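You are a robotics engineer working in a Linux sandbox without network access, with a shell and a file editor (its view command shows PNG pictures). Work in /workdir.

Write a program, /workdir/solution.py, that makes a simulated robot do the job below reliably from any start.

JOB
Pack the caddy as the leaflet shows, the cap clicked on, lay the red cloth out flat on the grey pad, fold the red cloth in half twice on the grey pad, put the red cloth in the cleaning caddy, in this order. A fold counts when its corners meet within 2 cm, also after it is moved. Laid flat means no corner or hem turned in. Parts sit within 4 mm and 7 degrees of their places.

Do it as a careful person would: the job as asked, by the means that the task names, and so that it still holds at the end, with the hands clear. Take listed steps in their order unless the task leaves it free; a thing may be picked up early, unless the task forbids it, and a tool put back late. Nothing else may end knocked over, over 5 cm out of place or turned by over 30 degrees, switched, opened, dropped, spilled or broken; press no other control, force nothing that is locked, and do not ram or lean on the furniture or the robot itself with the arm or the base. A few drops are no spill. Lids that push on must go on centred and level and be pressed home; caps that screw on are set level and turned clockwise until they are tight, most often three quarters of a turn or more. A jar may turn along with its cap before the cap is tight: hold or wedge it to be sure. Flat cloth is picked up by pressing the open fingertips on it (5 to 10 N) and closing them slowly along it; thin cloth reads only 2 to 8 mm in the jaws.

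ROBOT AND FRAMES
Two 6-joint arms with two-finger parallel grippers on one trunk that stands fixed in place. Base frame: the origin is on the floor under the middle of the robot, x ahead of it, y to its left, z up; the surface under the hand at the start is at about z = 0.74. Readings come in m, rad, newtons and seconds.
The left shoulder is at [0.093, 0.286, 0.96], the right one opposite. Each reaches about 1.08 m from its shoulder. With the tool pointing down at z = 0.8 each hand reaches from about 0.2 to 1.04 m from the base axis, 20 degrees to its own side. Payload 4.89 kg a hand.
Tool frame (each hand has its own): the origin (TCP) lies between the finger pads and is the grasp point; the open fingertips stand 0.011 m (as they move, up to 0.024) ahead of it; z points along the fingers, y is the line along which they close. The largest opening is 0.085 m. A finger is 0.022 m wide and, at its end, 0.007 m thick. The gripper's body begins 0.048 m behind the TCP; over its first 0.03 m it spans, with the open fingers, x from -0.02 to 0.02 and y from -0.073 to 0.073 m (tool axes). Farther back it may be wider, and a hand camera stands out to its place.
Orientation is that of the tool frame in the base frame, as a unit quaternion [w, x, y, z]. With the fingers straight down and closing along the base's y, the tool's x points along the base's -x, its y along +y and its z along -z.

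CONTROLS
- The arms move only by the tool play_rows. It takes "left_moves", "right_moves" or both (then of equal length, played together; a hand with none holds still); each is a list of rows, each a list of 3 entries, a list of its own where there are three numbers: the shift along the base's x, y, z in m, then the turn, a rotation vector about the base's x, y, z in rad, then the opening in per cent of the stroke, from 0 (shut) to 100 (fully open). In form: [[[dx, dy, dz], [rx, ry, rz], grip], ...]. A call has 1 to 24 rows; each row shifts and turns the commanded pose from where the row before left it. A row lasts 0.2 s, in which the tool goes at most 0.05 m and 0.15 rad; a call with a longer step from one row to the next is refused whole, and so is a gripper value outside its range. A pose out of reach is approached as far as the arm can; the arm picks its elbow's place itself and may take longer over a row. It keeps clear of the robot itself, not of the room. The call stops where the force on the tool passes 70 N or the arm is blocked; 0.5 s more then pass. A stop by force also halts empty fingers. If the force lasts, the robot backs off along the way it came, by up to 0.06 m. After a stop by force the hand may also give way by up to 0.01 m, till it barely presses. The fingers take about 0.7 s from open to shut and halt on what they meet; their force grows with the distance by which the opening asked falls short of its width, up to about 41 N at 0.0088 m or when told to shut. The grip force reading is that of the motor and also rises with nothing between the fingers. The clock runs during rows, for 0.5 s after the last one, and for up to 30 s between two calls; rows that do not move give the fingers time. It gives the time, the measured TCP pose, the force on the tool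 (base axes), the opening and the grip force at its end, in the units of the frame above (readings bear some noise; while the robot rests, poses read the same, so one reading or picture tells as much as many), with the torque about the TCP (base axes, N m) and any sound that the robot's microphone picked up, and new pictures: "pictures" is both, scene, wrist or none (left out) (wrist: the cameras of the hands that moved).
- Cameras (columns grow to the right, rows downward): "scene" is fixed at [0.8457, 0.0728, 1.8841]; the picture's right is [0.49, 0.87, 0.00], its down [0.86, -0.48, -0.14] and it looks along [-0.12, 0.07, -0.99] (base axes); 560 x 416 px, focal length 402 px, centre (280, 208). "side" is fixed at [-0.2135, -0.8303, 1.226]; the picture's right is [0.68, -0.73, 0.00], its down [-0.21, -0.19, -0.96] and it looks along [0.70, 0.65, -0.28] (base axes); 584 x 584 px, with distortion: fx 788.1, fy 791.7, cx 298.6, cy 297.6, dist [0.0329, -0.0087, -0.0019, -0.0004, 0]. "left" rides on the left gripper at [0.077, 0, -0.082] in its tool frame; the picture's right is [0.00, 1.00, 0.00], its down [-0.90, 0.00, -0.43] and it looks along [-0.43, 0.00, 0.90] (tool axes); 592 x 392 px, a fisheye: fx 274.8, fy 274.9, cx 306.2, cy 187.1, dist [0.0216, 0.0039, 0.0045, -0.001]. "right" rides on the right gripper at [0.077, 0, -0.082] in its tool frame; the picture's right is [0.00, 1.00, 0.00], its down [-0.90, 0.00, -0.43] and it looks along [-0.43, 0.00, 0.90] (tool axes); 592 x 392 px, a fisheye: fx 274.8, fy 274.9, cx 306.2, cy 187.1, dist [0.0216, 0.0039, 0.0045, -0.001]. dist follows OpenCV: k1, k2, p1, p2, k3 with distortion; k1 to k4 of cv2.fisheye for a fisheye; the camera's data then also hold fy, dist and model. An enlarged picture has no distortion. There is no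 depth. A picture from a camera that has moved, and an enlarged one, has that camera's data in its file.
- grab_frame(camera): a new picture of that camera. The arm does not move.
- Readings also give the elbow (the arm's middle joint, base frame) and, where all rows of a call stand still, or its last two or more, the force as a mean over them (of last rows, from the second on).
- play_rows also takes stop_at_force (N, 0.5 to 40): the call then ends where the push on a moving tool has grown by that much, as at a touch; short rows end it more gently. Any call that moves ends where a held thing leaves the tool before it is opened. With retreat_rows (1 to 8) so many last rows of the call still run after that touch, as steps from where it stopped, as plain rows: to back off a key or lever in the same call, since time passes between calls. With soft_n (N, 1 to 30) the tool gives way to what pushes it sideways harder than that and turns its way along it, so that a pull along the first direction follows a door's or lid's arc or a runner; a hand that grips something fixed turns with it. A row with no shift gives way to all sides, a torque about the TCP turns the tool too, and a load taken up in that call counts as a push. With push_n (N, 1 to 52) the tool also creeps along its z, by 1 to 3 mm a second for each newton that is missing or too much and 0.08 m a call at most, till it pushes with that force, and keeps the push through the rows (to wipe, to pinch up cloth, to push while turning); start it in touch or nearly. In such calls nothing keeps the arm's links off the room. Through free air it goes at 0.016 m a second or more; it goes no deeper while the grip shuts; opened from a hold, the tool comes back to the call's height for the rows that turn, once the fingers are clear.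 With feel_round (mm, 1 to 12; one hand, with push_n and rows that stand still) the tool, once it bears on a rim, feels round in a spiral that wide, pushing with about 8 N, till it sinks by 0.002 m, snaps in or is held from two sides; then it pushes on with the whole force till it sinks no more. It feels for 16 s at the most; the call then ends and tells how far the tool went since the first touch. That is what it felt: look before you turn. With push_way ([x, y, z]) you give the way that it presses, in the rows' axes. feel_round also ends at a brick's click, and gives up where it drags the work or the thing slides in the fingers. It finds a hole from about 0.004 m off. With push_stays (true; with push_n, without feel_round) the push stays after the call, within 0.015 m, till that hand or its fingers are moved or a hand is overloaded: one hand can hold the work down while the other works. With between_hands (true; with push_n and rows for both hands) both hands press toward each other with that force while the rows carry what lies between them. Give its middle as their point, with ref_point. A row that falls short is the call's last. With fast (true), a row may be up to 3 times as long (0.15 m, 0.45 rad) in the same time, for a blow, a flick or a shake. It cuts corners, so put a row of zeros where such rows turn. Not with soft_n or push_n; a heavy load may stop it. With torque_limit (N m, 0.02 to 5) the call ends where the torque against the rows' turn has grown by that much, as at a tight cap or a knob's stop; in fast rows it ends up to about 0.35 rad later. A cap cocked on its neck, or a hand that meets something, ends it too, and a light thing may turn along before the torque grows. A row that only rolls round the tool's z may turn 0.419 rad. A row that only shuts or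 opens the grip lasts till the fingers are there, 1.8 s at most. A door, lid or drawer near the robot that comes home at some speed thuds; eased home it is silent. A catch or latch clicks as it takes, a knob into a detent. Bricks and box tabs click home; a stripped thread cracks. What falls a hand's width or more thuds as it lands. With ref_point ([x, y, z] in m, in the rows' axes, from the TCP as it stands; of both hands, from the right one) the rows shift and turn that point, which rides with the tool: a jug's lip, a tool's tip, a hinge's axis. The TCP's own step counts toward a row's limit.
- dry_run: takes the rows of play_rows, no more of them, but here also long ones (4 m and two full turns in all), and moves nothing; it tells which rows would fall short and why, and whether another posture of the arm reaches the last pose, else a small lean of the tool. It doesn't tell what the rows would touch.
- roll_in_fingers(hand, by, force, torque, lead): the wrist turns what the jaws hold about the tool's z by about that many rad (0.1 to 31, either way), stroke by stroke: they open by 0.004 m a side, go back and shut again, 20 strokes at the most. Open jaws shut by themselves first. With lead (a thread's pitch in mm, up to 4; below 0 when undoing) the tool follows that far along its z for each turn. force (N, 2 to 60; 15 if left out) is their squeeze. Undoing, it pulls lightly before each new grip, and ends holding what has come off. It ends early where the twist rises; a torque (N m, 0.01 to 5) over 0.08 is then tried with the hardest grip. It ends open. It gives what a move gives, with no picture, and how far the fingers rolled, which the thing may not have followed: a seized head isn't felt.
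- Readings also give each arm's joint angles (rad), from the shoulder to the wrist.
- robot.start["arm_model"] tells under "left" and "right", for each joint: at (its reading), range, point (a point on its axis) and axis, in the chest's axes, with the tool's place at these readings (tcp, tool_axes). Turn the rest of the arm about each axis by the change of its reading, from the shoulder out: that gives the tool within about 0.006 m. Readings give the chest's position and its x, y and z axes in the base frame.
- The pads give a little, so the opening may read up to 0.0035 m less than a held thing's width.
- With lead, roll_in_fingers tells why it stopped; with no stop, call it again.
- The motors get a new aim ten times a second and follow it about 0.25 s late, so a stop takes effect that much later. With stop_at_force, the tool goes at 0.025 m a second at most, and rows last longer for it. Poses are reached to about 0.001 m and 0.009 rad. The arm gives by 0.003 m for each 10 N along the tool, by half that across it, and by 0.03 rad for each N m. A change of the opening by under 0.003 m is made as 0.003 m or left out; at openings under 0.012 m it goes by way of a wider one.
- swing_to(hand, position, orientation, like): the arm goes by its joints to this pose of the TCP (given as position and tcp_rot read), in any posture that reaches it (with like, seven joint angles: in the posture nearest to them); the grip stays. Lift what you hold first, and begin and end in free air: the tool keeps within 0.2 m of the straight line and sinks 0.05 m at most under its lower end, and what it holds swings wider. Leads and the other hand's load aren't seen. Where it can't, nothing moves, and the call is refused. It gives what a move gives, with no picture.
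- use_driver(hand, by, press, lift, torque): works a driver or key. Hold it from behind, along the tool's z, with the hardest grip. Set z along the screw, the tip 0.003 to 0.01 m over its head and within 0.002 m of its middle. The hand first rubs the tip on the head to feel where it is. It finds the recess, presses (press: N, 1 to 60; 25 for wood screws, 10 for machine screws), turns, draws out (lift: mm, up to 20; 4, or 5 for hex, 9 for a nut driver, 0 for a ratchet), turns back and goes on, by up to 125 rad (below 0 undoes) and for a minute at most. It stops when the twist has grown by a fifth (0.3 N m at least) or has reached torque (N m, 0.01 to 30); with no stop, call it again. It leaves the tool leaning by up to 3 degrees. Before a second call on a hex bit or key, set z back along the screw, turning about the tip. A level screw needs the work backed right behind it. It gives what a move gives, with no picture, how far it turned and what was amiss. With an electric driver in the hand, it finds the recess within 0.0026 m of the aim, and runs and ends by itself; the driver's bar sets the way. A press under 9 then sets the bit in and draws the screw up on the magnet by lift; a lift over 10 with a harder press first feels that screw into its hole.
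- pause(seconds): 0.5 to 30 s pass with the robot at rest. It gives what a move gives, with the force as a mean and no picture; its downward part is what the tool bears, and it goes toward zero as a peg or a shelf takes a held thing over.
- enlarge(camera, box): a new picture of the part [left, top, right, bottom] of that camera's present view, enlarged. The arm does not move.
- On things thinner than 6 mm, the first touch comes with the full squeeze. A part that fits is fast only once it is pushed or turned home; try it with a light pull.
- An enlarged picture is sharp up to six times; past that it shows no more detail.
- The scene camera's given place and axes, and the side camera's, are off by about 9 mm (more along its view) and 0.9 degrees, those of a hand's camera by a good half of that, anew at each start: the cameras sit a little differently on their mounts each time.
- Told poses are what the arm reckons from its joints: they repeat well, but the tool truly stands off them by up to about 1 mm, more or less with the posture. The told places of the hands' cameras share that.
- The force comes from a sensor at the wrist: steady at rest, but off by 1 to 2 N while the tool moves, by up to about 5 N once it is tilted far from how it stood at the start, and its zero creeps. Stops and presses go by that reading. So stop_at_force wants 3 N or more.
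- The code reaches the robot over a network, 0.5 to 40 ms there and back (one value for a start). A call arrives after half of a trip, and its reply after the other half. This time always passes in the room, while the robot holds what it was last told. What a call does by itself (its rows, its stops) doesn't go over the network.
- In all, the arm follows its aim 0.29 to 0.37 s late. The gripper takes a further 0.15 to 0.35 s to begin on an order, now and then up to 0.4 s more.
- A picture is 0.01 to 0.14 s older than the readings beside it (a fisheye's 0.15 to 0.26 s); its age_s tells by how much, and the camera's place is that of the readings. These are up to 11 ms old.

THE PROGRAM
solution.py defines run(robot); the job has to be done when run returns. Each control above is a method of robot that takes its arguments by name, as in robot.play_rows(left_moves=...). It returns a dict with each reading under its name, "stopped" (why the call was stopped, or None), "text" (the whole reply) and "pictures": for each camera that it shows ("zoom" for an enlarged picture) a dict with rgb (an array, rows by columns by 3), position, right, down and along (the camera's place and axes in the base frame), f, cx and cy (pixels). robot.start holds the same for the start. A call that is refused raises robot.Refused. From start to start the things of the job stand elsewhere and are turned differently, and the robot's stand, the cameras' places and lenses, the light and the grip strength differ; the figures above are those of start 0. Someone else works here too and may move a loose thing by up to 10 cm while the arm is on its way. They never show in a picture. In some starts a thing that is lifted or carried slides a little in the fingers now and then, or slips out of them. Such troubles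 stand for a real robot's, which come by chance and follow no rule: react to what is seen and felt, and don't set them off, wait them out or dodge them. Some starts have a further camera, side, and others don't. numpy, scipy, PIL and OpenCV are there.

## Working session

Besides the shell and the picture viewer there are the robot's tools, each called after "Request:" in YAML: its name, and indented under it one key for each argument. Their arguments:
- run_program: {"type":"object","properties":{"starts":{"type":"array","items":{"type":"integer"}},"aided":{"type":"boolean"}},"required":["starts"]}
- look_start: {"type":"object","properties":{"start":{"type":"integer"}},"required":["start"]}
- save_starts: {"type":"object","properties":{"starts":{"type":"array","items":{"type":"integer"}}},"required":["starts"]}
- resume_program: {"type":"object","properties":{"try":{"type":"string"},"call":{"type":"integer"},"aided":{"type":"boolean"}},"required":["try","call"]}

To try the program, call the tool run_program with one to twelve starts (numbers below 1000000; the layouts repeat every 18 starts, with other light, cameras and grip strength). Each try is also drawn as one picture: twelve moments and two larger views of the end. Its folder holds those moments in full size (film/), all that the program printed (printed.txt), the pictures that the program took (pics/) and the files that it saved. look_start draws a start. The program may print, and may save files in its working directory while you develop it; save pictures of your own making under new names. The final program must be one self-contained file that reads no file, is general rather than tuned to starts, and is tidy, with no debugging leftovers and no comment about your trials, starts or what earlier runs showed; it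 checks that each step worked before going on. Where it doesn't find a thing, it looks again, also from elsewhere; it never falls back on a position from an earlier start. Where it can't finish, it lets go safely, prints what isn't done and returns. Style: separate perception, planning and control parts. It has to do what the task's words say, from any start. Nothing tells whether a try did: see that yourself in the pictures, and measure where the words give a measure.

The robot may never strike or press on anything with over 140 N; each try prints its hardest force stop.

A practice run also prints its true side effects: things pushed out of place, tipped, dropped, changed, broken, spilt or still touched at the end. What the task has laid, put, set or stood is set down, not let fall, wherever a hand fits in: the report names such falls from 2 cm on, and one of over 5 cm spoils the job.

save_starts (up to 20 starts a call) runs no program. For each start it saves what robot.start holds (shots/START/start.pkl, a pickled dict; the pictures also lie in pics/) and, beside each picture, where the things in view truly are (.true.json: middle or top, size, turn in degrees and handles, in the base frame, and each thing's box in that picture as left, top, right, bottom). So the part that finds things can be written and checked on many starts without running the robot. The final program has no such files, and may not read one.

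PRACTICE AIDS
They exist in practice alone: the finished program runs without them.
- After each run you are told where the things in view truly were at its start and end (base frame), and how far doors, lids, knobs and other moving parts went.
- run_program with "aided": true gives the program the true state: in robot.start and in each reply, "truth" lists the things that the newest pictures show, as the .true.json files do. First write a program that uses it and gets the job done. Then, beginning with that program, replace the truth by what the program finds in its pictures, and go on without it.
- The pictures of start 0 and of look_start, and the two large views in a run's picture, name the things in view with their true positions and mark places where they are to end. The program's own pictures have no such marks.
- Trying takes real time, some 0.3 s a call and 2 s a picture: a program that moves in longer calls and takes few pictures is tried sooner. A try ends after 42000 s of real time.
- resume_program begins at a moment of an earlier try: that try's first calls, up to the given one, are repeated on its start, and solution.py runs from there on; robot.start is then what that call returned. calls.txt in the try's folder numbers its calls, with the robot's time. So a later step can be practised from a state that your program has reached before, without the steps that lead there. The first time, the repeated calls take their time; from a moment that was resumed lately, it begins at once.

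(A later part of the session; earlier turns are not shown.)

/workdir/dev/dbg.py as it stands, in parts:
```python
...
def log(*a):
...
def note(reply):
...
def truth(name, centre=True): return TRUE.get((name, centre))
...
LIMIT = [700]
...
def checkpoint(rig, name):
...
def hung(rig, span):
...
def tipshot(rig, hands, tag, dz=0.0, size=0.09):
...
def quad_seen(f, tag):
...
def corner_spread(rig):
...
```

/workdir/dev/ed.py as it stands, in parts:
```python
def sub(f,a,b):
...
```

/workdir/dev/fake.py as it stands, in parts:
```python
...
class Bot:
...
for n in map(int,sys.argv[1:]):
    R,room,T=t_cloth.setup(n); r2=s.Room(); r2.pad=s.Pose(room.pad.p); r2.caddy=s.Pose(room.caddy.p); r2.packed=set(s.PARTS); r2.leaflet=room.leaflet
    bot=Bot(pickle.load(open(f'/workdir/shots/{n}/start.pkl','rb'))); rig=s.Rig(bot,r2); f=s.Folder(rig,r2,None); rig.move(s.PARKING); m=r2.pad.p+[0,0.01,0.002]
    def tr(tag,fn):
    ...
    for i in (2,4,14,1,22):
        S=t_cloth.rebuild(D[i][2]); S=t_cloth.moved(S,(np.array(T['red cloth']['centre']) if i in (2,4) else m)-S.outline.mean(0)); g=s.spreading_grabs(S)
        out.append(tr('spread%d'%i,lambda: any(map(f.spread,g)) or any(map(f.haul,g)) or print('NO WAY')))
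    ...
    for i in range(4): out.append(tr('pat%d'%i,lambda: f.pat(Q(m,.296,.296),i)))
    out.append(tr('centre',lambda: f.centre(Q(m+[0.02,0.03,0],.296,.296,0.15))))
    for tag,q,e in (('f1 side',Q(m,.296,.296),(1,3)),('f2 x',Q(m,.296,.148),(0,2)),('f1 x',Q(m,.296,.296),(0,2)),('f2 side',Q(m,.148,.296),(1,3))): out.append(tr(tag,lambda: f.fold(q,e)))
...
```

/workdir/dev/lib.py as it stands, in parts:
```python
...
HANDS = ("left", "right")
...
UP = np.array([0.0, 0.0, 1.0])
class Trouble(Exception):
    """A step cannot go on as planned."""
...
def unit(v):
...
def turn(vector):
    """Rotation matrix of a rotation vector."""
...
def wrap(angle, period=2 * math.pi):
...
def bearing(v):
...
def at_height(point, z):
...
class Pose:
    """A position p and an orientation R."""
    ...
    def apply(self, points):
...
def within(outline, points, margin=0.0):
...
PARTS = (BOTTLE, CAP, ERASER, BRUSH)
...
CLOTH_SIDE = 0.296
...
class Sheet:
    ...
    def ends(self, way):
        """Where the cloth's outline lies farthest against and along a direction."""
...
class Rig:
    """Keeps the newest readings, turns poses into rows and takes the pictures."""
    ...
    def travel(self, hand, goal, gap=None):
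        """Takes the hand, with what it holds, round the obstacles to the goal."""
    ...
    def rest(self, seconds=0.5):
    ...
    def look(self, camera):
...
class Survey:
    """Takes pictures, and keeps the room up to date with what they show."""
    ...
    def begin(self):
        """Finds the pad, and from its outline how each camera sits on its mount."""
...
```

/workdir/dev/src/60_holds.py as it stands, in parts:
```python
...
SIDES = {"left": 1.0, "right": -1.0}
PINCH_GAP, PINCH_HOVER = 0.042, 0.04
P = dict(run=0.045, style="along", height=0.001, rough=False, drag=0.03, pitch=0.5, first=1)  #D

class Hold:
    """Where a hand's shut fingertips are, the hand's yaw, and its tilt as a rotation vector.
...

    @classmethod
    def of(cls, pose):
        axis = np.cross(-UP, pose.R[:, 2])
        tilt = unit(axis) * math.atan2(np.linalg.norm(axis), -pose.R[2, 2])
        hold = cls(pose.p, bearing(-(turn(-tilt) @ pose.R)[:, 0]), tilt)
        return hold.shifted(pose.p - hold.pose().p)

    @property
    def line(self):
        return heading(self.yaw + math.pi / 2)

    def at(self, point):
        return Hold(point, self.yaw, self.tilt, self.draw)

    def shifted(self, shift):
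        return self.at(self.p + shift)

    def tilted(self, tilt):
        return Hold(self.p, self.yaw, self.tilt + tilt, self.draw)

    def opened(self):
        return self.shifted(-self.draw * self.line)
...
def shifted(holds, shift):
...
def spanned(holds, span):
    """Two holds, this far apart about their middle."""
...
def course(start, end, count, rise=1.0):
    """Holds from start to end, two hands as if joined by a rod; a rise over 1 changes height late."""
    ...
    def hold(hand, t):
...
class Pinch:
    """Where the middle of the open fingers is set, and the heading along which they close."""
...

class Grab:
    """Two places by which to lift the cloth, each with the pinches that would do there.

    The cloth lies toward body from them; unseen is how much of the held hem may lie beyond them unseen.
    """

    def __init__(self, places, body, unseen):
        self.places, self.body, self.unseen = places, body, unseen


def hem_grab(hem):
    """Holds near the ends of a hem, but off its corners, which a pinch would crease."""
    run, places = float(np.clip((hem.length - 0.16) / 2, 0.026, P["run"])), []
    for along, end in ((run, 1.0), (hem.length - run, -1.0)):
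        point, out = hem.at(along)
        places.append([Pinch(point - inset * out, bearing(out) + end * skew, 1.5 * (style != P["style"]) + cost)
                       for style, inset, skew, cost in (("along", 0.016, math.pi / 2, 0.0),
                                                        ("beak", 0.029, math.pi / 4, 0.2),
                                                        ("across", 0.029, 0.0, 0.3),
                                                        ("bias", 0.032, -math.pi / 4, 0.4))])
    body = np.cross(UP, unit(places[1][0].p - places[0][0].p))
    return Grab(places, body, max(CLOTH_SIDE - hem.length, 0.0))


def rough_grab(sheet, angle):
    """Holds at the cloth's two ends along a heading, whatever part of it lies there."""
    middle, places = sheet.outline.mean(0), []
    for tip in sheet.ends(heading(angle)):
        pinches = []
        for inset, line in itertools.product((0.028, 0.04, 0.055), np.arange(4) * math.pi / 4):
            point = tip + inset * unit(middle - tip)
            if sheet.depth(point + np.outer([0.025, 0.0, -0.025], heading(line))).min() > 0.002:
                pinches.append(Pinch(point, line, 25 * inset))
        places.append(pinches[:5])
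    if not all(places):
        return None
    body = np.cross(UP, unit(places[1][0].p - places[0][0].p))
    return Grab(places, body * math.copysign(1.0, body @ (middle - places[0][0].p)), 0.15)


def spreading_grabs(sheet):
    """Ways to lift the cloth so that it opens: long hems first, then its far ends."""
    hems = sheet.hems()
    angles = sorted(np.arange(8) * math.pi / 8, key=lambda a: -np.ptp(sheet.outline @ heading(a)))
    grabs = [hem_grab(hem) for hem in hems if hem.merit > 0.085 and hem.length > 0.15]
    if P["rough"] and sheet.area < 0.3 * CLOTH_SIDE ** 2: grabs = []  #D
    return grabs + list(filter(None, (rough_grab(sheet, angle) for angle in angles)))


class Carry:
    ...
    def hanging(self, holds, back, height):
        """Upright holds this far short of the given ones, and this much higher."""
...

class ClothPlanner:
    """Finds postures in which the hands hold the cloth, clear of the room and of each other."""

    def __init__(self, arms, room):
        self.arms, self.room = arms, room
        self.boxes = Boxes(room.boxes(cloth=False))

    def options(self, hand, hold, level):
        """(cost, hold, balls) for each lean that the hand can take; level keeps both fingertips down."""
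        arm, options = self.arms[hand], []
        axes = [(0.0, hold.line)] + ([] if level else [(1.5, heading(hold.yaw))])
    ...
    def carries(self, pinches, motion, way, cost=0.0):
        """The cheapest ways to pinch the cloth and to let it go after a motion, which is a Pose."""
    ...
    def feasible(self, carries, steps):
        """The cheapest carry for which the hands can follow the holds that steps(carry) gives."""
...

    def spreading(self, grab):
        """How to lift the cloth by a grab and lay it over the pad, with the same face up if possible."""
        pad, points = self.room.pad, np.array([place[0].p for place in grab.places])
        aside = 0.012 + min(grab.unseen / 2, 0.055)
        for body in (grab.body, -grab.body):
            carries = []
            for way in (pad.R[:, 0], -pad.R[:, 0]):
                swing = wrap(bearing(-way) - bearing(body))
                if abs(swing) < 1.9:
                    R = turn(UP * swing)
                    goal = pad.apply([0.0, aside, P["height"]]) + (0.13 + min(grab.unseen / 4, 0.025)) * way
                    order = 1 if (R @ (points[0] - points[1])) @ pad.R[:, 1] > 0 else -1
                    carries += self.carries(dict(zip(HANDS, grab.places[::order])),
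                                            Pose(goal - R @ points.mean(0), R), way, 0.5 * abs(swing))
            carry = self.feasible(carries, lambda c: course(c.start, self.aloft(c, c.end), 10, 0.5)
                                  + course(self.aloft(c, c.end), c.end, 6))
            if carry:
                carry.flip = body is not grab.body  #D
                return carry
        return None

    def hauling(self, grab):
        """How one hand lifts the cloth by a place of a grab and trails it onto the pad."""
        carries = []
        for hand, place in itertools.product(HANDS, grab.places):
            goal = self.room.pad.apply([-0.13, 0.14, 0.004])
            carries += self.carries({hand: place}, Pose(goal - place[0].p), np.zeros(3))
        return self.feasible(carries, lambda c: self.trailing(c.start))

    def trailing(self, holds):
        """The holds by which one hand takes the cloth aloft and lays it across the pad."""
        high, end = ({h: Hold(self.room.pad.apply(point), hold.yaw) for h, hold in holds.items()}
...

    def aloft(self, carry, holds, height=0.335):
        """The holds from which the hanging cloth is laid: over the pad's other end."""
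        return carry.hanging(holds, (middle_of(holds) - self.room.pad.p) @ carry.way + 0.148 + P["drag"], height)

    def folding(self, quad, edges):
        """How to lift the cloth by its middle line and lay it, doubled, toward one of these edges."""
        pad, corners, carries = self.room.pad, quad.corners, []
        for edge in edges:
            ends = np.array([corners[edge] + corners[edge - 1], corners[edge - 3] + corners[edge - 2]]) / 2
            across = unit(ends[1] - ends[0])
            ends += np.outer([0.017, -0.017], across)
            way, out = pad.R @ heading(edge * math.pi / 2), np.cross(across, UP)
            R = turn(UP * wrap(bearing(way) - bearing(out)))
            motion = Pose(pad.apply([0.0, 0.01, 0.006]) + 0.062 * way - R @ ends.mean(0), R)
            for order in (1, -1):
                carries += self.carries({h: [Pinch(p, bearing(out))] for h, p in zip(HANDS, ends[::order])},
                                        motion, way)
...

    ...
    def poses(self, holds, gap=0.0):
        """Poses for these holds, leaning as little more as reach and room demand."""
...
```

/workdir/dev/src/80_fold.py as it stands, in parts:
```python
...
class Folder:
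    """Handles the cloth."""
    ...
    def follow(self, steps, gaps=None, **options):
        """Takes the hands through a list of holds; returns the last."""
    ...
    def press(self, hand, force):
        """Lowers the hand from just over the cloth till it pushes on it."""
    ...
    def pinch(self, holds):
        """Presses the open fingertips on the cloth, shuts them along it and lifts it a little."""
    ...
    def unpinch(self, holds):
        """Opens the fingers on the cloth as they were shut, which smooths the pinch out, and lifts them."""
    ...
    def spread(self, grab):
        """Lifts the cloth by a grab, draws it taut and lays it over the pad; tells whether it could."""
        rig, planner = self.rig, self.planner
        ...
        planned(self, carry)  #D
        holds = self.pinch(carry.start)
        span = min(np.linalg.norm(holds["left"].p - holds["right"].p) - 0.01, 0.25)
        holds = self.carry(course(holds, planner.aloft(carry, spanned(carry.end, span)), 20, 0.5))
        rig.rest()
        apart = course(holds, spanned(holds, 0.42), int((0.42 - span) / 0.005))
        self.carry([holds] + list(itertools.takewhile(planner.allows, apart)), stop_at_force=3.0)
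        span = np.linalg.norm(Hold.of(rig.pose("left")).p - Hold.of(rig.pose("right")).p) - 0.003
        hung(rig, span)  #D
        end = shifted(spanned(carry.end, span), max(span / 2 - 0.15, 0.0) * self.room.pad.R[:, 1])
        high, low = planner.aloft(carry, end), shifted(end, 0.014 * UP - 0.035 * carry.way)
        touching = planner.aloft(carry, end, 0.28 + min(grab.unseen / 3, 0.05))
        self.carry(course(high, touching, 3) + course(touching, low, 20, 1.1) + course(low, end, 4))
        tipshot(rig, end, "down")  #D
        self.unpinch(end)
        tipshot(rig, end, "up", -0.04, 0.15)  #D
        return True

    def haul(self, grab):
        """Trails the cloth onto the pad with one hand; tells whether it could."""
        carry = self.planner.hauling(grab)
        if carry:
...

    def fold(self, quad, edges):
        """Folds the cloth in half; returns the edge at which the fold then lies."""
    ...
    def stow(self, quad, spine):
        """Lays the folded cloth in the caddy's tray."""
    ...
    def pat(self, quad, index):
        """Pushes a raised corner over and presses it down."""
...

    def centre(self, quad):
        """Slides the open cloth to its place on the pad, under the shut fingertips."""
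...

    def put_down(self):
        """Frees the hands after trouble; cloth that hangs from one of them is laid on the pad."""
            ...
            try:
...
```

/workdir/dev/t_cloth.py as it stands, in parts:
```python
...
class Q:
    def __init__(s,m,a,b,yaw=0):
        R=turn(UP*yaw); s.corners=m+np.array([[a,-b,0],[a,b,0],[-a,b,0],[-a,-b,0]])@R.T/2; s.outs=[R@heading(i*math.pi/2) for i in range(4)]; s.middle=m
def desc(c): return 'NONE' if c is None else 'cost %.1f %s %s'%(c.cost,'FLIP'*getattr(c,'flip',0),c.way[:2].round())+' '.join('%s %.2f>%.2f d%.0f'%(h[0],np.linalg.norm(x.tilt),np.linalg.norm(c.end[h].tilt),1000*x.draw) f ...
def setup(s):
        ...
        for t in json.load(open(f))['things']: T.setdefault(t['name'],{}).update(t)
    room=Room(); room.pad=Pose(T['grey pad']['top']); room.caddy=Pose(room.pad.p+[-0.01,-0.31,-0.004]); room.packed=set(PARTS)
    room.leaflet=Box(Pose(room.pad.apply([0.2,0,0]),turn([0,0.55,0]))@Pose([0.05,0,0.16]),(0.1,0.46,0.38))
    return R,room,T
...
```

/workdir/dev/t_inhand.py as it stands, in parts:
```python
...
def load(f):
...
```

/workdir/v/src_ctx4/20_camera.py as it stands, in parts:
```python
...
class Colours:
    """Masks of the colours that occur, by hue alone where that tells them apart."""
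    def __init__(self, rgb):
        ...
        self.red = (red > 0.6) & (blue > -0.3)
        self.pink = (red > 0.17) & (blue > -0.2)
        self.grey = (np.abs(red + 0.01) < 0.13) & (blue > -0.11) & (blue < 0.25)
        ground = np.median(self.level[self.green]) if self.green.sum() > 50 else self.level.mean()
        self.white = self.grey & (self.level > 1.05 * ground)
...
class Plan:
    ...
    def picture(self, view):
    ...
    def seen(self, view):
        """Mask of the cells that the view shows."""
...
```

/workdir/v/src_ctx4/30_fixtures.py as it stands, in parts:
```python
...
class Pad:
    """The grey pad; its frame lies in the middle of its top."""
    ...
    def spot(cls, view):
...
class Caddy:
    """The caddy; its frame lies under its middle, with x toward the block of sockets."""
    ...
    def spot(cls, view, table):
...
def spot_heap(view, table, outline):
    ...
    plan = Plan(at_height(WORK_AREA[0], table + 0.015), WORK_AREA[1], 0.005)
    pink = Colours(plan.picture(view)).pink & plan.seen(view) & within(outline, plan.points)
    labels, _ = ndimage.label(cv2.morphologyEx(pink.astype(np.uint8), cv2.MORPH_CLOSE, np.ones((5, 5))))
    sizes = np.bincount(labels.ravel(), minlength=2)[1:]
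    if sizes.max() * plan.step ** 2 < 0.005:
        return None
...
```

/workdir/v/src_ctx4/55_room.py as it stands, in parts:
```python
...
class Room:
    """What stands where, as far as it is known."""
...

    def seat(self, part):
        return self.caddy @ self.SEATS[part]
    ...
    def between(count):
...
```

```bash
cd /workdir/dev; python3 - <<'E'
from tools import *
for f in sorted(glob.glob('/workdir/runs/*/cp_*.pkl')):
    d=pickle.load(open(f,'rb'))
    if d.get('outline') is None: continue
    p=d['pad'][0]; out=d['outline']; e=[]
    for dy in (-0.15,0,0.15):
        xs=np.arange(0,0.5,0.001); q=p+np.outer(xs,[-1,0,0])+[0,dy,0]; e.append(xs[within(out,q)].max())
    print(f[14:],p,np.round(e,3))
E
cat src/50_kin.py; cat ed.py build.py mk.py; grep -n "push_n" *.py | grep -v "^lib" | head -20
```

```text
013_start12/cp_begin.pkl [ 0.7796 -0.0334  0.7416] [0.187 0.187 0.187]
013_start13/cp_begin.pkl [ 0.781  -0.0359  0.7437] [0.192 0.191 0.191]
013_start13/cp_bottle.pkl [ 0.781  -0.0359  0.7437] [0.192 0.191 0.191]
013_start13/cp_brush.pkl [ 0.781  -0.0359  0.7437] [0.192 0.191 0.191]
013_start13/cp_cap.pkl [ 0.781  -0.0359  0.7437] [0.192 0.191 0.191]
013_start13/cp_eraser.pkl [ 0.781  -0.0359  0.7437] [0.192 0.191 0.191]
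013_start3/cp_begin.pkl [ 0.7815 -0.0352  0.7437] [0.187 0.188 0.19 ]
013_start3/cp_bottle.pkl [ 0.7815 -0.0352  0.7437] [0.187 0.188 0.19 ]
013_start3/cp_brush.pkl [ 0.7815 -0.0352  0.7437] [0.187 0.188 0.19 ]
013_start3/cp_cap.pkl [ 0.7815 -0.0352  0.7437] [0.187 0.188 0.19 ]
013_start3/cp_eraser.pkl [ 0.7815 -0.0352  0.7437] [0.187 0.188 0.19 ]
013_start4/cp_begin.pkl [0.7804 0.0152 0.7439] [0.192 0.191 0.19 ]
013_start4/cp_bottle.pkl [0.7804 0.0152 0.7439] [0.192 0.191 0.19 ]
013_start4/cp_brush.pkl [0.7804 0.0152 0.7439] [0.192 0.191 0.19 ]
013_start4/cp_cap.pkl [0.7804 0.0152 0.7439] [0.192 0.191 0.19 ]
013_start4/cp_eraser.pkl [0.7804 0.0152 0.7439] [0.192 0.191 0.19 ]
013_start8/cp_begin.pkl [ 0.781  -0.0342  0.7441] [0.186 0.188 0.189]
013_start8/cp_bottle.pkl [ 0.781  -0.0342  0.7441] [0.186 0.188 0.189]
013_start8/cp_brush.pkl [ 0.781  -0.0342  0.7441] [0.186 0.188 0.189]
013_start8/cp_cap.pkl [ 0.781  -0.0342  0.7441] [0.186 0.188 0.189]
013_start8/cp_eraser.pkl [ 0.781  -0.0342  0.7441] [0.186 0.188 0.189]
013_start9/cp_begin.pkl [ 0.7791 -0.0352  0.744 ] [0.193 0.193 0.194]
013_start9/cp_bottle.pkl [ 0.7791 -0.0352  0.744 ] [0.193 0.193 0.194]
013_start9/cp_brush.pkl [ 0.7791 -0.0352  0.744 ] [0.193 0.193 0.194]
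013_start9/cp_cap.pkl [ 0.7791 -0.0352  0.744 ] [0.193 0.193 0.194]
013_start9/cp_eraser.pkl [ 0.7791 -0.0352  0.744 ] [0.193 0.193 0.194]
026_start0/cp_begin.pkl [0.7802 0.0144 0.7442] [0.191 0.19  0.189]
026_start10/cp_begin.pkl [0.7797 0.0154 0.7434] [0.19  0.192 0.193]
026_start3/cp_begin.pkl [ 0.7816 -0.0352  0.7436] [0.186 0.187 0.188]
026_start4/cp_begin.pkl [0.7805 0.0152 0.7449] [0.192 0.191 0.19 ]
026_start5/cp_begin.pkl [ 0.8301 -0.0855  0.744 ] [0.192 0.192 0.192]
026_start8/cp_begin.pkl [ 0.781  -0.0342  0.7441] [0.188 0.188 0.188]
# ======================================================================================
# Planning: what the arms reach and what they would touch
# ======================================================================================

def finger_reach(gap):
    """How far the fingertips stand ahead of the TCP at this opening."""
    return 0.024 - 0.013 * (min(gap, STROKE) / STROKE) ** 2.4


@functools.lru_cache(maxsize=64)
def hand_balls(gap):
    """Balls (x, y, z, radius) that fill the gripper and its camera, in tool axes."""
    tip, side = finger_reach(gap), gap / 2
    balls = [(0.0, 0.0, z, 0.041) for z in (-0.095, -0.13, -0.17, -0.21, -0.25)]
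    balls += [(0.084, 0.0, -0.095, 0.024), (0.055, 0.0, -0.11, 0.014), (-0.04, 0.0, -0.085, 0.02),
              (0.0, 0.0, -0.068, 0.022)]
    for y in (1, -1):
        for x in (0.006, -0.006):
            balls += [(x, y * (side + 0.004), tip - back, 0.005) for back in (0.005, 0.014)]
        balls += [(0.0, y * (side + 0.007), tip - 0.03, 0.012),
                  (0.0, y * (side + 0.014), tip - 0.05, 0.017),
                  (0.0, y * (0.034 + side * 0.5), -0.055, 0.02),
                  (0.0, y * 0.048, -0.08, 0.022)]
    return np.array(balls)


def placed_balls(tool, gap):
    balls = hand_balls(round(gap, 3))
    return np.column_stack([tool.apply(balls[:, :3]), balls[:, 3]])


def ball_gap(a, b):
    """The least free distance between two sets of balls."""
    if not len(a) or not len(b):
        return 1.0
    return float((cdist(a[:, :3], b[:, :3]) - a[:, 3:] - b[:, 3]).min())


class ArmModel:
    """Closed-form posture of one arm for a tool pose, with the elbow up."""

    def __init__(self, model, chest):
        point, axis = np.array(model["point"]), np.array(model["axis"])
        across = unit(axis[1])
        in_plane = np.eye(3) - np.outer(across, across)
        self.base = chest + point[0]
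        self.offset = (point[5] - point[0]) @ across
        self.upper = np.linalg.norm(in_plane @ (point[3] - point[1]))
        self.fore = np.linalg.norm(in_plane @ (point[4] - point[3]))
        self.link = abs((point[6] - point[5]) @ unit(axis[5]))
        self.hand = abs((np.array(model["tcp"]) - point[5]) @ unit(axis[6]))
        self.roll_limit = model["range"][6][1]

    def wrist(self, pose):
        """The wrist's place, its link's direction, the axis across the arm, the forearm's end."""
        ax, ay, az = pose.R[:, 2]
        wrist = pose.p - self.hand * pose.R[:, 2] - self.base
        radius = max(math.hypot(wrist[0], wrist[1]), abs(self.offset) + 1e-3)
        swing = bearing(wrist) - math.asin(self.offset / radius)
        cx, cy = -math.sin(swing), math.cos(swing)
        link = np.array([-az * cy, az * cx, ax * cy - ay * cx])
        across = np.array([cx, cy, 0.0])
        return wrist, link, across, wrist - self.link * unit(link) - self.offset * across

    def posture(self, pose):
        """Spare length of the arm (m), roll of the wrist, its bend off the singular pose."""
        _, link, _, joint = self.wrist(pose)
        roll = math.atan2(link @ pose.R[:, 1], -link @ pose.R[:, 0])
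        return self.upper + self.fore - np.linalg.norm(joint), roll, np.linalg.norm(link)

    def roll(self, pose):
        return self.posture(pose)[1]

    def reaches(self, pose, spare=0.012):
        left, roll, bend = self.posture(pose)
        return spare < left < 0.55 and abs(roll) < self.roll_limit - 0.05 and bend > 0.35

    def balls(self, pose, gap):
        """Balls that fill the hand, the wrist and the arm."""
        wrist, link, across, joint = self.wrist(pose)
        link = unit(link)
        span = min(np.linalg.norm(joint), self.upper + self.fore - 1e-6)
        along = (span ** 2 + self.upper ** 2 - self.fore ** 2) / (2 * span)
        elbow = unit(joint) * along + np.cross(unit(joint), across) * math.sqrt(
            max(self.upper ** 2 - along ** 2, 0.0))
        inward = self.offset * across
        bend = wrist - self.link * link
        links = ((wrist, bend - 0.02 * link, 0.042, 4), (bend, joint - 0.15 * inward, 0.042, 5),
                 (joint, elbow, 0.045, 9), (elbow, elbow + inward * 1.1, 0.062, 4),
                 (elbow + inward, inward, 0.06, 7))
        parts = [np.column_stack([np.linspace(a, b, n) + self.base, np.full(n, r)])
                 for a, b, r, n in links]
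        return np.vstack([placed_balls(pose, gap)] + parts)

    def rolled(self, point, along, roll):
        """The pose at this point, with the fingers along this direction and the wrist at this roll."""
        link = unit(self.wrist(Pose(point, np.column_stack([along] * 3)))[1])
        x = -math.cos(roll) * link - math.sin(roll) * np.cross(along, link)
        return Pose(point, np.column_stack([x, np.cross(along, x), along]))

    def drawn_in(self, pose, least=0.0):
        """The pose, shifted toward the arm's base by that much or as far as it takes to reach it."""
        spare, roll, _ = self.posture(pose)
        if spare > 0.006 and not least:
            return pose
        inward = unit(at_height(self.base - pose.p, 0.0))
        for shift in np.arange(least, 0.5, 0.01):
            near = self.rolled(pose.p + shift * inward, pose.R[:, 2], roll)
            if self.posture(near)[0] > 0.006:
                break
        return near

    def outward(self, point):
        """The heading in which the hand points when the arm stretches to this point."""
        away = np.asarray(point)[:2] - self.base[:2]
        return bearing(away) - 0.5 * math.asin(self.offset / np.linalg.norm(away))

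    def easy_pose(self, point, yaw=None, least=0.0, spare=0.02):
        """The most upright pose at this point that the arm reaches."""
        yaw = self.outward(point) if yaw is None else yaw
        for lean in np.arange(least, 1.45, 0.03):
            pose = Pose(point, tool_axes(yaw, lean))
            if self.reaches(pose, spare):
                return pose
        return None
def sub(f,a,b):
    f='/workdir/dev/src/'+f if '/' not in f else f
    s=open(f).read(); assert s.count(a)==1,(f,a,s.count(a)); open(f,'w').write(s.replace(a,b))
def between(f,a,b,new):
    f='/workdir/dev/src/'+f if '/' not in f else f
    s=open(f).read(); i=s.index(a); j=s.index(b,i+1) if b else len(s); open(f,'w').write(s[:i]+new+s[j:])
import glob,sys,os
D=os.path.dirname(os.path.abspath(__file__))
def source(): return "\n\n".join(open(f).read().rstrip()+"\n" for f in sorted(glob.glob(D+'/src/*.py')))
if __name__=='__main__':
    s=source()
    open(D+'/lib.py','w').write(s)
    for extra in sys.argv[1:]:
        s+="\n\n"+open(extra).read()
    compile(s,'solution.py','exec')
    open(D+'/../solution.py','w').write(s)
    print(len(s.splitlines()),'lines')
"""mk.py run cp body.py : build a resumable test"""
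import sys,pickle,subprocess
d=open(f'/workdir/runs/{sys.argv[1]}/cp_{sys.argv[2]}.pkl','rb').read()
body=open(sys.argv[3]).read()
open('/tmp/body.py','w').write('CP=%r\n'%d+'''
def run(robot):
    open('cp.pkl','wb').write(CP)
    try:
        room, rig, survey = resumed(robot, 'cp.pkl'); LIMIT[0] = rig.reading['time_s'] + 500
        body(rig, room, survey)
    except Exception:
        log(traceback.format_exc())
'''+body)
subprocess.run(['python3','build.py','dbg.py','/tmp/body.py'])
b2.py:18:        rig.grip({h: 0.0}, rows=6, push_n=6.0); log('pat', balance(rig, h)); corners_now(rig, 'pressed %d' % i)
b3.py:6:        rig.move({h: holds[h].pose().raised(0.005)}, step=0.01, stop_at_force=5.0); rig.grip({h: pinches[h].gap}, rows=7, push_n=press); log('  press', h, balance(rig, h))
e2.py:12:    rig.grip({'left':0.035},rows=3,push_n=7)
e2.py:14:    rig.grip({'left':0.0},rows=8,push_n=7)
e5.py:11:        rig.grip({'left':gap},rows=3,push_n=7); state(rig,'left',name+' press')
e5.py:13:        if push: rig.grip({'left':0.0},rows=1,push_n=7)
fake.py:15:            if rows: b.r[h+'_wrist_force']=[0,0,k.get('push_n',0)]; n=len(rows)
x_cloth.py:17:    rig.grip({h: gap for h in poses}, rows=4, push_n=press)
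x_cloth.py:19:    rig.grip({h: 0.0 for h in poses}, rows=rows, push_n=press)
```

```bash
cd /workdir/dev; cp -r src ../v/src_ctx5; python3 - <<'E'
from ed import *
sub('30_fixtures.py','''    pink = Colours(plan.picture(view)).pink & plan.seen(view) & within(outline, plan.points)
    labels, _ = ndimage.label(cv2.morphologyEx(pink.astype(np.uint8), cv2.MORPH_CLOSE, np.ones((5, 5))))
    sizes = np.bincount(labels.ravel(), minlength=2)[1:]
    if sizes.max() * plan.step ** 2 < 0.005:''','''    pink = Colours(plan.picture(view)).rosy & plan.seen(view) & within(outline, plan.points, -0.01)
    labels, _ = ndimage.label(cv2.morphologyEx(pink.astype(np.uint8), cv2.MORPH_CLOSE, np.ones((7, 7))))
    sizes = np.bincount(labels.ravel(), minlength=2)[1:]
    if sizes.max() * plan.step ** 2 < 0.003:''')
sub('20_camera.py','''        self.pink = (red > 0.17) & (blue > -0.2)
''','''        self.pink = (red > 0.17) & (blue > -0.2)
        self.rosy = (red > 0.1) & (blue > -0.2)
''')
sub('55_room.py','''    def seat(self, part):''','''    @property
    def brink(self):
        """How far before the pad's middle the table ends."""
        runs = np.arange(Pad.SIDE / 2, 0.4, 0.002)
        return runs[within(self.outline, self.pad.apply(np.outer(runs, [-1.0, 0.0, 0.0])))].max(initial=runs[0])

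    def seat(self, part):''')
sub('60_holds.py','''P = dict(run=0.045, style="along", height=0.001, rough=False, drag=0.03, pitch=0.5, first=1)  #D''',
'''P = dict(run=0.03, over=0.035, pitch=0.5, first=1, inset=0.029)  #D''')
between('60_holds.py','class Grab:','def rough_grab','''class Grab:
    """Two places by which to lift the cloth, each with the pinches that would do there.

    The cloth lies toward body from them; unseen is how much of the held hem may lie beyond them unseen.
    A pinch leaves a pleat, which falls open if it is let go over the table's edge: that is to drape.
    """

    def __init__(self, places, body, unseen, drape=False):
        self.places, self.body, self.unseen, self.drape = places, body, unseen, drape


def hem_grab(hem, drape):
    """Holds near the ends of a hem, best with the fingers closing across it."""
    places = []
    for along, end in ((P["run"], 1.0), (hem.length - P["run"], -1.0)):
        point, out = hem.at(along)
        places.append([Pinch(point - inset * out, bearing(out) + end * skew, cost)
                       for inset, skew, cost in ((P["inset"], 0.0, 0.0), (0.029, math.pi / 4, 3.0),
                                                 (0.032, -math.pi / 4, 4.0), (0.016, math.pi / 2, 5.0))])
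    body = np.cross(UP, unit(places[1][0].p - places[0][0].p))
    return Grab(places, body, max(CLOTH_SIDE - hem.length, 0.0), drape)


''')
between('60_holds.py','    grabs = [hem_grab(hem) for','    return grabs + list(filter','''    grabs = [hem_grab(hem, hem.length > 0.22 and sheet.area > 0.5 * CLOTH_SIDE ** 2)
             for hem in hems if hem.merit > 0.085 and hem.length > 0.15]
''')
between('60_holds.py','    def spreading(self, grab):','    def hauling(self','''    def spreading(self, grab):
        """How to lift the cloth by a grab and lay it toward the robot, with the same face up if possible."""
        pad, points = self.room.pad, np.array([place[0].p for place in grab.places])
        short = self.room.brink + P["over"] if grab.drape else 0.13 + min(grab.unseen / 4, 0.025)
        goal, way = pad.apply([-short, 0.005 + min(grab.unseen / 2, 0.055), 0.002]), -pad.R[:, 0]
        for body in (grab.body, -grab.body):
            swing = wrap(bearing(-way) - bearing(body))
            if abs(swing) < 2.0:
                R = turn(UP * swing)
                order = 1 if (R @ (points[0] - points[1])) @ pad.R[:, 1] > 0 else -1
                carry = self.feasible(
                    self.carries(dict(zip(HANDS, grab.places[::order])), Pose(goal - R @ points.mean(0), R), way),
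                    lambda c: course(c.start, c.aloft(c.end), 10, 0.5) + course(c.aloft(c.end), c.end, 6))
                if carry:
                    carry.flip = body is not grab.body  #D
                    return carry
        return None

    def sliding(self, quad):
        """The holds by which the shut fingertips draw the cloth onto the pad by its far hem."""
        pad = self.room.pad
        now = Pose(at_height((quad.corners[0] + quad.corners[1]) / 2, pad.p[2]), turn(UP * bearing(quad.outs[0])))
        aside = quad.lengths[0] / 2 - 0.035
        for yaw in (0.0, 0.6, -0.6):
            steps = course(*({h: Hold(pose.apply([-0.022, side * aside, 0.0]), bearing(pose.R[:, 0]) + side * yaw)
                              for h, side in SIDES.items()} for pose in (now, now, pad @ Pose([CLOTH_SIDE / 2, 0.0, 0.0]))[1:]), 16)
            if all(map(self.allows, steps)):
                return steps
        raise Trouble("the hands have no room to slide the cloth")

''')
between('60_holds.py','    def aloft(self, carry','    def folding(self','')
sub('60_holds.py','''

class ClothPlanner:''','''
    def aloft(self, holds, height=0.335):
        """The holds from which the whole hanging cloth is laid."""
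        return self.hanging(holds, 0.31, height)


class ClothPlanner:''')
between('60_holds.py','        aside = quad.lengths[0] / 2','        raise Trouble("the hands have no room to slide','''        aside = quad.lengths[0] / 2 - 0.035
        for yaw in (0.0, 0.6, -0.6):
            start, end = ({h: Hold(pose.apply([-0.022, side * aside, 0.0]), bearing(pose.R[:, 0]) + side * yaw)
                           for h, side in SIDES.items()} for pose in (now, pad @ Pose([CLOTH_SIDE / 2, 0.0, 0.0])))
            steps = [start] + course(start, end, 14)
            if all(map(self.allows, steps)):
                return steps
''')
between('80_fold.py','        holds = self.pinch(carry.start)\n        span','    def haul(self','''        holds = self.pinch(carry.start)
        span = min(np.linalg.norm(holds["left"].p - holds["right"].p) - 0.002, 0.25)
        holds = self.carry(course(holds, carry.aloft(spanned(carry.end, span)), 20, 0.5))
        if span < 0.22:
            rig.rest()
            apart = course(holds, spanned(holds, 0.42), int((0.42 - span) / 0.005))
            self.carry([holds] + list(itertools.takewhile(planner.allows, apart)), stop_at_force=3.0)
            span = np.linalg.norm(Hold.of(rig.pose("left")).p - Hold.of(rig.pose("right")).p) - 0.003
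        hung(rig, span)  #D
        end = shifted(spanned(carry.end, span), max(span / 2 - 0.15, 0.0) * self.room.pad.R[:, 1])
        high, low = carry.aloft(end), shifted(end, 0.014 * UP - 0.035 * carry.way)
        touching = carry.aloft(end, 0.27 + min(grab.unseen / 3, 0.05))
        self.carry(course(high, touching, 3) + course(touching, low, 18, 1.1) + course(low, end, 3))
        tipshot(rig, end, "down")  #D
        self.unpinch(end)
        tipshot(rig, end, "up", -0.04, 0.15)  #D
        if grab.drape: hung(rig, 0)  #D
        return True

''')
between('80_fold.py','    def centre(self','    def put_down','''    def slide(self, quad):
        """Draws the draped cloth back onto the pad, under the shut fingertips."""
        rig, steps = self.rig, self.planner.sliding(quad)
        for hand, pose in self.planner.poses(shifted(steps[0], PINCH_HOVER * UP)).items():
            rig.travel(hand, pose, 0.0)
        self.follow(course(shifted(steps[0], PINCH_HOVER * UP), shifted(steps[0], 0.005 * UP), 3))
        for hand in HANDS:
            self.press(hand, 4.0)
        depth = {h: (Hold.of(rig.pose(h)).p[2] - steps[0][h].p[2]) * UP for h in HANDS}
        steps = [{h: hold.shifted(depth[h]) for h, hold in holds.items()} for holds in steps]
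        self.follow(steps + steps[-1:])
        self.follow([shifted(steps[-1], PINCH_HOVER * UP)])

''')
E
cat > c1.py <<'E'
def variant(robot):
    c = truth('red cloth')['centre']
    table = {(0.791, 0.266): dict(run=0.03, over=0.035, first=1), (0.752, 0.245): dict(run=0.03, over=0.02, first=0), (0.792, 0.27): dict(run=0.03, over=0.035, first=1),
             (0.798, 0.196): dict(run=0.02, over=0.035, first=1), (0.76, 0.238): dict(run=0.02, over=0.05, first=1, pitch=0.0), (0.806, 0.258): dict(run=0.03, over=0.035, first=0)}
    return table[min(table, key=lambda k: math.hypot(k[0] - c[0], k[1] - c[1]))]
def flat(f, q):
    return f.sheet.area > 0.93 * CLOTH_SIDE ** 2 and q.lengths.min() > 0.28 and q.dents.max() < 0.012 and q.blunt.max() < 0.03
def cloth_job(f, most=4):
    rig = f.rig
    q = quad_seen(f, 'r0')
    for k in range(most):
        try:
            grabs = spreading_grabs(f.sheet)
            g = next((g for g in grabs if f.spread(g)), None)
            if g is None: any(map(f.haul, grabs))
            elif g.drape:
                q = quad_seen(f, 'draped'); f.slide(q)
        except Trouble as t:
            log('TROUBLE', t); f.put_down()
        q = quad_seen(f, 'r%d' % (k + 1))
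        if flat(f, q): break
    else: return
    checkpoint(rig, 'spread')
    if q.blunt.max() > 0.010:
        for i in np.flatnonzero(q.blunt > 0.010): f.pat(q, i)
        q = quad_seen(f, 'patted')
    checkpoint(rig, 'flat')
    e = f.fold(q, (1, 3) if P['first'] else (0, 2)); q = quad_seen(f, 'fold1'); log(corner_spread(rig)); checkpoint(rig, 'fold1')
    e = f.fold(q, ((e + 1) % 4, (e + 3) % 4)); q = quad_seen(f, 'fold2'); log(corner_spread(rig)); checkpoint(rig, 'folded')
    f.stow(q, e); q = quad_seen(f, 'stowed'); log(corner_spread(rig))
def run(robot):
    note(robot.start); P.update(variant(robot)); log(P); LIMIT[0] = 620
    room = Room(); rig = Rig(robot, room); survey = Survey(rig, room)
    try:
        survey.begin(); room.packed = set(PARTS); room.caddy = Caddy.spot(rig.look('scene'), room.table); checkpoint(rig, 'begin')
        cloth_job(Folder(rig, room, survey))
    except Exception:
        log(traceback.format_exc())
E
python3 build.py dbg.py c1.py
python3 - <<'E'
import re
s=open('/workdir/dev/fake.py').read()
s=s.replace("r2.leaflet=room.leaflet","r2.leaflet=room.leaflet; r2.outline=np.array([[-1,0,room.pad.p[0]-0.19]])")
s=s.replace("out.append(tr('centre',lambda: f.centre(Q(m+[0.02,0.03,0],.296,.296,0.15))))","out.append(tr('slide',lambda: f.slide(Q(m+[-0.09,0.02,0],.2,.296,0.05))))")
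open('/workdir/dev/fake.py','w').write(s)
s=open('/workdir/dev/t_cloth.py').read()
s=s.replace("room.packed=set(PARTS)\n","room.packed=set(PARTS); room.outline=np.array([[-1,0,room.pad.p[0]-0.19]])\n")
open('/workdir/dev/t_cloth.py','w').write(s)
E
time python3 fake.py 0 5 11 1; grep PLAN /tmp/fk/log.txt | cut -c1-230 | head -20
```

```text
2703 lines
  PLAN cost 3.4 way [-1. -0. -0.]  l [0.777 0.26  0.746] yaw 4.20 lean 0.18 draw 12 -> [0.639 0.105 0.746] swing -0.12 lean 0.18 r [0.776 0.167 0.746] yaw -4.70 lean 0.18 draw 2 -> [0.626 0.013 0.746] swing -0.12 lean 0.18
  PLAN cost 2.9 way [-1. -0. -0.]  l [0.775 0.31  0.746] yaw -0.79 lean 0.27 draw -16 -> [0.615 0.134 0.746] swing 0.09 lean 0.27 r [0.773 0.201 0.746] yaw 3.14 lean 0.18 draw -21 -> [0.623 0.025 0.746] swing 0.09 lean 0.00
  PLAN cost 0.0 way [-1. -0. -0.]  l [0.75  0.15  0.746] yaw 4.52 lean 0.00 draw -1 -> [0.556 0.128 0.746] swing 0.24 lean 0.00 r [ 0.712 -0.047  0.746] yaw -0.76 lean 0.00 draw 18 -> [ 0.566 -0.072  0.746] swing 0.24 lean 0.00
  PLAN cost 0.0 way [-1. -0. -0.] FLIP l [0.899 0.037 0.746] yaw -2.49 lean 0.09 draw -2 -> [0.634 0.135 0.746] swing 1.00 lean 0.00 r [ 0.754 -0.057  0.746] yaw 0.50 lean 0.00 draw 1 -> [ 0.635 -0.039  0.746] swing 1.00 lean 0.00
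  PLAN cost 0.0 way [-1. -0. -0.]  l [0.666 0.133 0.746] yaw 4.69 lean 0.00 draw 0 -> [0.557 0.136 0.746] swing 0.00 lean 0.00 r [ 0.667 -0.085  0.746] yaw -1.49 lean 0.00 draw 2 -> [ 0.559 -0.082  0.746] swing 0.00 lean 0.00
  PLAN cost 0.0 way [0. 0. 0.]  l [0.666 0.133 0.746] yaw 4.69 lean 0.00 draw 0 -> [0.65  0.155 0.748] swing 0.00 lean 0.00Traceback (most recent call last):
  File "/workdir/dev/fake.py", line 36, in <module>
    out.append(tr('slide',lambda: f.slide(Q(m+[-0.09,0.02,0],.2,.296,0.05))))
               ~~^^^^^^^^^^^^^^^^^^^^^^^^^^^^^^^^^^^^^^^^^^^^^^^^^^^^^^^^^^^
  File "/workdir/dev/fake.py", line 26, in tr
    try: fn(); rig.park()
         ~~^^
  File "/workdir/dev/fake.py", line 36, in <lambda>
    out.append(tr('slide',lambda: f.slide(Q(m+[-0.09,0.02,0],.2,.296,0.05))))
                                  ~~~~~~~^^^^^^^^^^^^^^^^^^^^^^^^^^^^^^^^^^
  File "/workdir/solution.py", line 2513, in slide
    rig, steps = self.rig, self.planner.sliding(quad)
                           ~~~~~~~~~~~~~~~~~~~~^^^^^^
  File "/workdir/solution.py", line 1707, in sliding
    aside = quad.lengths[0] / 2 - 0.035
            ^^^^^^^^^^^^
AttributeError: 'Q' object has no attribute 'lengths'

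real	0m9.898s
user	0m9.815s
sys	0m0.191s
```

```bash
cd /workdir/dev; sed -i 's/; s.middle=m$/; s.middle=m; s.lengths=np.array([b,a,b,a])/' t_cloth.py; time python3 fake.py 0 5 11 1
```

```text
0 ['spread2 51', 'spread4 48', 'spread14 42', 'spread1 45', 'spread22 42', 'haul 25', 'pat0 14', 'pat1 13', 'pat2 12', 'pat3 12', 'slide 24', 'f1 side 43', 'f2 x 37', 'f1 x 35', 'f2 side 42', 'stow0 28', 'stow1 28', 'stow2 28', 'stow3 27']
5 ['spread2 54', 'spread4 46', 'spread14 42', 'spread1 48', 'spread22 43', 'haul 25', 'pat0 13', 'pat1 14', 'pat2 13', 'pat3 11', 'slide 25', 'f1 side 43', 'f2 x 36', 'f1 x 36', 'f2 side 37', 'stow0 28', 'stow1 28', 'stow2 28', 'stow3 27']
11 ['spread2 51', 'spread4 27', 'spread14 43', 'spread1 45', 'spread22 42', 'haul 25', 'pat0 14', 'pat1 13', 'pat2 11', 'pat3 12', 'slide 24', 'f1 side 42', 'f2 x 37', 'f1 x 36', 'f2 side 37', 'stow0 28', 'stow1 28', 'stow2 28', 'stow3 28']
1 ['spread2 54', 'spread4 45', 'spread14 42', 'spread1 47', 'spread22 42', 'haul 25', 'pat0 12', 'pat1 14', 'pat2 13', 'pat3 11', 'slide 24', 'f1 side 37', 'f2 x 37', 'f1 x 36', 'f2 side 37', 'stow0 27', 'stow1 27', 'stow2 27', 'stow3 26']
real	0m57.010s
user	0m56.733s
sys	0m0.222s
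```

Request:
run_program:
  starts: [0,3,4,5,8,10]
  aided: true

```text
start 0: the program ran to its end; ended at 356 s after 186 calls; force stops 0; side effects: none; picture: runs/027_start0/film.png
truly, at the start (base frame, m): mister bottle middle [0.941, 0.324, 0.803], turned 94.0 degrees; felt eraser middle [1.09, 0.382, 0.782], turned -89.0 degrees; dusting brush middle [0.65, 0.346, 0.748], turned 19.0 degrees; mister cap middle [0.953, 0.391, 0.756], turned -151.0 degrees; red cloth middle [0.791, 0.266, 0.763], its own corners [[0.757, 0.362, 0.745], [0.829, 0.303, 0.746], [0.745, 0.141, 0.745], [0.738, 0.3, 0.745]], 21% lying open; grey pad top [0.78, 0.015, 0.744], turned -90.0 degrees; cleaning caddy top [0.739, -0.295, 0.746], turned -90.0 degrees; cleaning caddy middle [0.77, -0.295, 0.761], turned -90.0 degrees
truly, at the end (base frame, m): mister bottle middle [0.941, 0.324, 0.803], turned 94.0 degrees; felt eraser middle [1.09, 0.382, 0.782], turned -89.0 degrees; dusting brush middle [0.65, 0.346, 0.748], turned 19.0 degrees; mister cap middle [0.953, 0.391, 0.756], turned -151.0 degrees; red cloth middle [0.775, 0.016, 0.747], its own corners [[0.912, 0.158, 0.745], [0.903, -0.108, 0.745], [0.639, -0.054, 0.745], [0.624, 0.159, 0.745]], 90% lying open; grey pad top [0.78, 0.015, 0.744], turned -90.0 degrees; cleaning caddy top [0.739, -0.295, 0.746], turned -90.0 degrees

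start 3: the program ran to its end; ended at 360 s after 174 calls; force stops 0; side effects: none; picture: runs/027_start3/film.png
truly, at the start (base frame, m): mister bottle middle [0.936, 0.342, 0.803], turned -80.0 degrees; felt eraser middle [0.865, 0.233, 0.782], turned -20.0 degrees; dusting brush middle [0.635, 0.234, 0.748], turned 0.0 degrees; mister cap middle [0.938, 0.273, 0.756], turned 91.0 degrees; red cloth middle [0.752, 0.245, 0.761], its own corners [[0.73, 0.343, 0.741], [0.803, 0.286, 0.745], [0.703, 0.123, 0.745], [0.709, 0.281, 0.741]], 24% lying open; grey pad top [0.78, -0.035, 0.744], turned -90.0 degrees; cleaning caddy top [0.739, -0.345, 0.746], turned -90.0 degrees
truly, at the end (base frame, m): mister bottle middle [0.936, 0.342, 0.803], turned -80.0 degrees; felt eraser middle [0.865, 0.233, 0.782], turned -20.0 degrees; dusting brush middle [0.635, 0.234, 0.748], turned 0.0 degrees; mister cap middle [0.938, 0.273, 0.756], turned 91.0 degrees; red cloth middle [0.751, -0.274, 0.762], its own corners [[0.672, -0.272, 0.751], [0.783, -0.162, 0.751], [0.783, -0.154, 0.745], [0.727, -0.281, 0.752]], 28% lying open; grey pad top [0.78, -0.035, 0.744], turned -90.0 degrees; cleaning caddy top [0.738, -0.345, 0.746], turned -90.0 degrees

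start 4: the program ran to its end; ended at 299 s after 154 calls; force stops 0; side effects: none; picture: runs/027_start4/film.png
truly, at the start (base frame, m): mister bottle middle [0.999, 0.258, 0.803], turned 115.0 degrees; felt eraser middle [0.88, 0.371, 0.782], turned 124.0 degrees; dusting brush middle [0.647, 0.316, 0.748], turned 2.0 degrees; mister cap middle [0.874, 0.462, 0.756], turned 97.0 degrees; red cloth middle [0.792, 0.27, 0.763], its own corners [[0.771, 0.365, 0.745], [0.838, 0.308, 0.743], [0.728, 0.152, 0.745], [0.765, 0.315, 0.785]], 16% lying open; grey pad top [0.78, 0.015, 0.744], turned -90.0 degrees; cleaning caddy top [0.739, -0.295, 0.746], turned -90.0 degrees; cleaning caddy middle [0.77, -0.295, 0.761], turned -90.0 degrees
truly, at the end (base frame, m): mister bottle middle [0.999, 0.258, 0.803], turned 115.0 degrees; felt eraser middle [0.88, 0.371, 0.782], turned 124.0 degrees; dusting brush middle [0.647, 0.316, 0.748], turned 2.0 degrees; mister cap middle [0.874, 0.462, 0.756], turned 97.0 degrees; red cloth middle [0.675, 0.063, 0.753], its own corners [[0.731, -0.059, 0.745], [0.721, 0.21, 0.741], [0.708, 0.113, 0.745], [0.699, -0.041, 0.747]], 40% lying open; grey pad top [0.78, 0.015, 0.744], turned -90.0 degrees; cleaning caddy top [0.739, -0.295, 0.746], turned -90.0 degrees

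start 5: the program ran to its end; ended at 355 s after 167 calls; force stops 0; side effects: none; picture: runs/027_start5/film.png
truly, at the start (base frame, m): mister bottle middle [0.967, 0.272, 0.803], turned -65.0 degrees; felt eraser middle [0.939, 0.184, 0.782], turned 85.0 degrees; dusting brush middle [0.707, 0.253, 0.748], turned -3.0 degrees; mister cap middle [0.895, 0.136, 0.756], turned 79.0 degrees; red cloth middle [0.798, 0.196, 0.758], its own corners [[0.782, 0.296, 0.741], [0.85, 0.235, 0.748], [0.751, 0.074, 0.745], [0.76, 0.241, 0.743]], 24% lying open; grey pad top [0.83, -0.085, 0.744], turned -90.0 degrees; cleaning caddy top [0.789, -0.395, 0.746], turned -90.0 degrees; cleaning caddy middle [0.82, -0.395, 0.761], turned -90.0 degrees
truly, at the end (base frame, m): mister bottle middle [0.967, 0.272, 0.803], turned -65.0 degrees; felt eraser middle [0.939, 0.184, 0.782], turned 85.0 degrees; dusting brush middle [0.707, 0.253, 0.748], turned -3.0 degrees; mister cap middle [0.895, 0.135, 0.756], turned 81.0 degrees; red cloth middle [0.763, -0.419, 0.758], its own corners [[0.843, -0.451, 0.76], [0.805, -0.46, 0.747], [0.781, -0.485, 0.747], [0.786, -0.489, 0.747]], 23% lying open; grey pad top [0.83, -0.085, 0.744], turned -90.0 degrees; cleaning caddy top [0.789, -0.395, 0.746], turned -90.0 degrees

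start 8: the program ran to its end; ended at 356 s after 172 calls; force stops 0; side effects: none; picture: runs/027_start8/film.png
truly, at the start (base frame, m): mister bottle middle [0.982, 0.238, 0.803], turned -127.0 degrees; felt eraser middle [0.891, 0.192, 0.782], turned -32.0 degrees; dusting brush middle [0.643, 0.287, 0.748], turned 11.0 degrees; mister cap middle [0.912, 0.309, 0.756], turned -84.0 degrees; red cloth middle [0.76, 0.238, 0.76], its own corners [[0.737, 0.321, 0.741], [0.808, 0.281, 0.748], [0.702, 0.123, 0.745], [0.725, 0.29, 0.743]], 25% lying open; grey pad top [0.78, -0.035, 0.744], turned -90.0 degrees; cleaning caddy top [0.739, -0.345, 0.746], turned -90.0 degrees
truly, at the end (base frame, m): mister bottle middle [0.982, 0.238, 0.803], turned -127.0 degrees; felt eraser middle [0.891, 0.192, 0.782], turned -32.0 degrees; dusting brush middle [0.643, 0.287, 0.748], turned 11.0 degrees; mister cap middle [0.912, 0.309, 0.756], turned -84.0 degrees; red cloth middle [0.746, -0.33, 0.755], its own corners [[0.816, -0.271, 0.75], [0.819, -0.28, 0.747], [0.822, -0.276, 0.747], [0.806, -0.25, 0.748]], 24% lying open; grey pad top [0.78, -0.035, 0.744], turned -90.0 degrees; cleaning caddy top [0.739, -0.345, 0.746], turned -90.0 degrees

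start 10: the program ran to its end; ended at 370 s after 175 calls; force stops 0; side effects: none; picture: runs/027_start10/film.png
truly, at the start (base frame, m): mister bottle middle [0.904, 0.381, 0.803], turned -39.0 degrees; felt eraser middle [1.005, 0.337, 0.782], turned 83.0 degrees; dusting brush middle [0.634, 0.266, 0.748], turned 2.0 degrees; mister cap middle [0.741, 0.447, 0.756], turned -2.0 degrees; red cloth middle [0.806, 0.258, 0.763], its own corners [[0.811, 0.343, 0.742], [0.863, 0.288, 0.743], [0.719, 0.168, 0.745], [0.787, 0.323, 0.743]], 24% lying open; grey pad top [0.78, 0.015, 0.744], turned -90.0 degrees; cleaning caddy top [0.739, -0.295, 0.746], turned -90.0 degrees; cleaning caddy middle [0.77, -0.295, 0.761], turned -90.0 degrees
truly, at the end (base frame, m): mister bottle middle [0.904, 0.381, 0.803], turned -39.0 degrees; felt eraser middle [1.005, 0.337, 0.782], turned 83.0 degrees; dusting brush middle [0.634, 0.266, 0.748], turned 2.0 degrees; mister cap middle [0.741, 0.447, 0.756], turned -2.0 degrees; red cloth middle [0.761, -0.323, 0.761], its own corners [[0.644, -0.34, 0.748], [0.765, -0.258, 0.747], [0.81, -0.311, 0.747], [0.668, -0.368, 0.747]], 25% lying open; grey pad top [0.78, 0.015, 0.744], turned -90.0 degrees; cleaning caddy top [0.739, -0.295, 0.746], turned -90.0 degrees
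```

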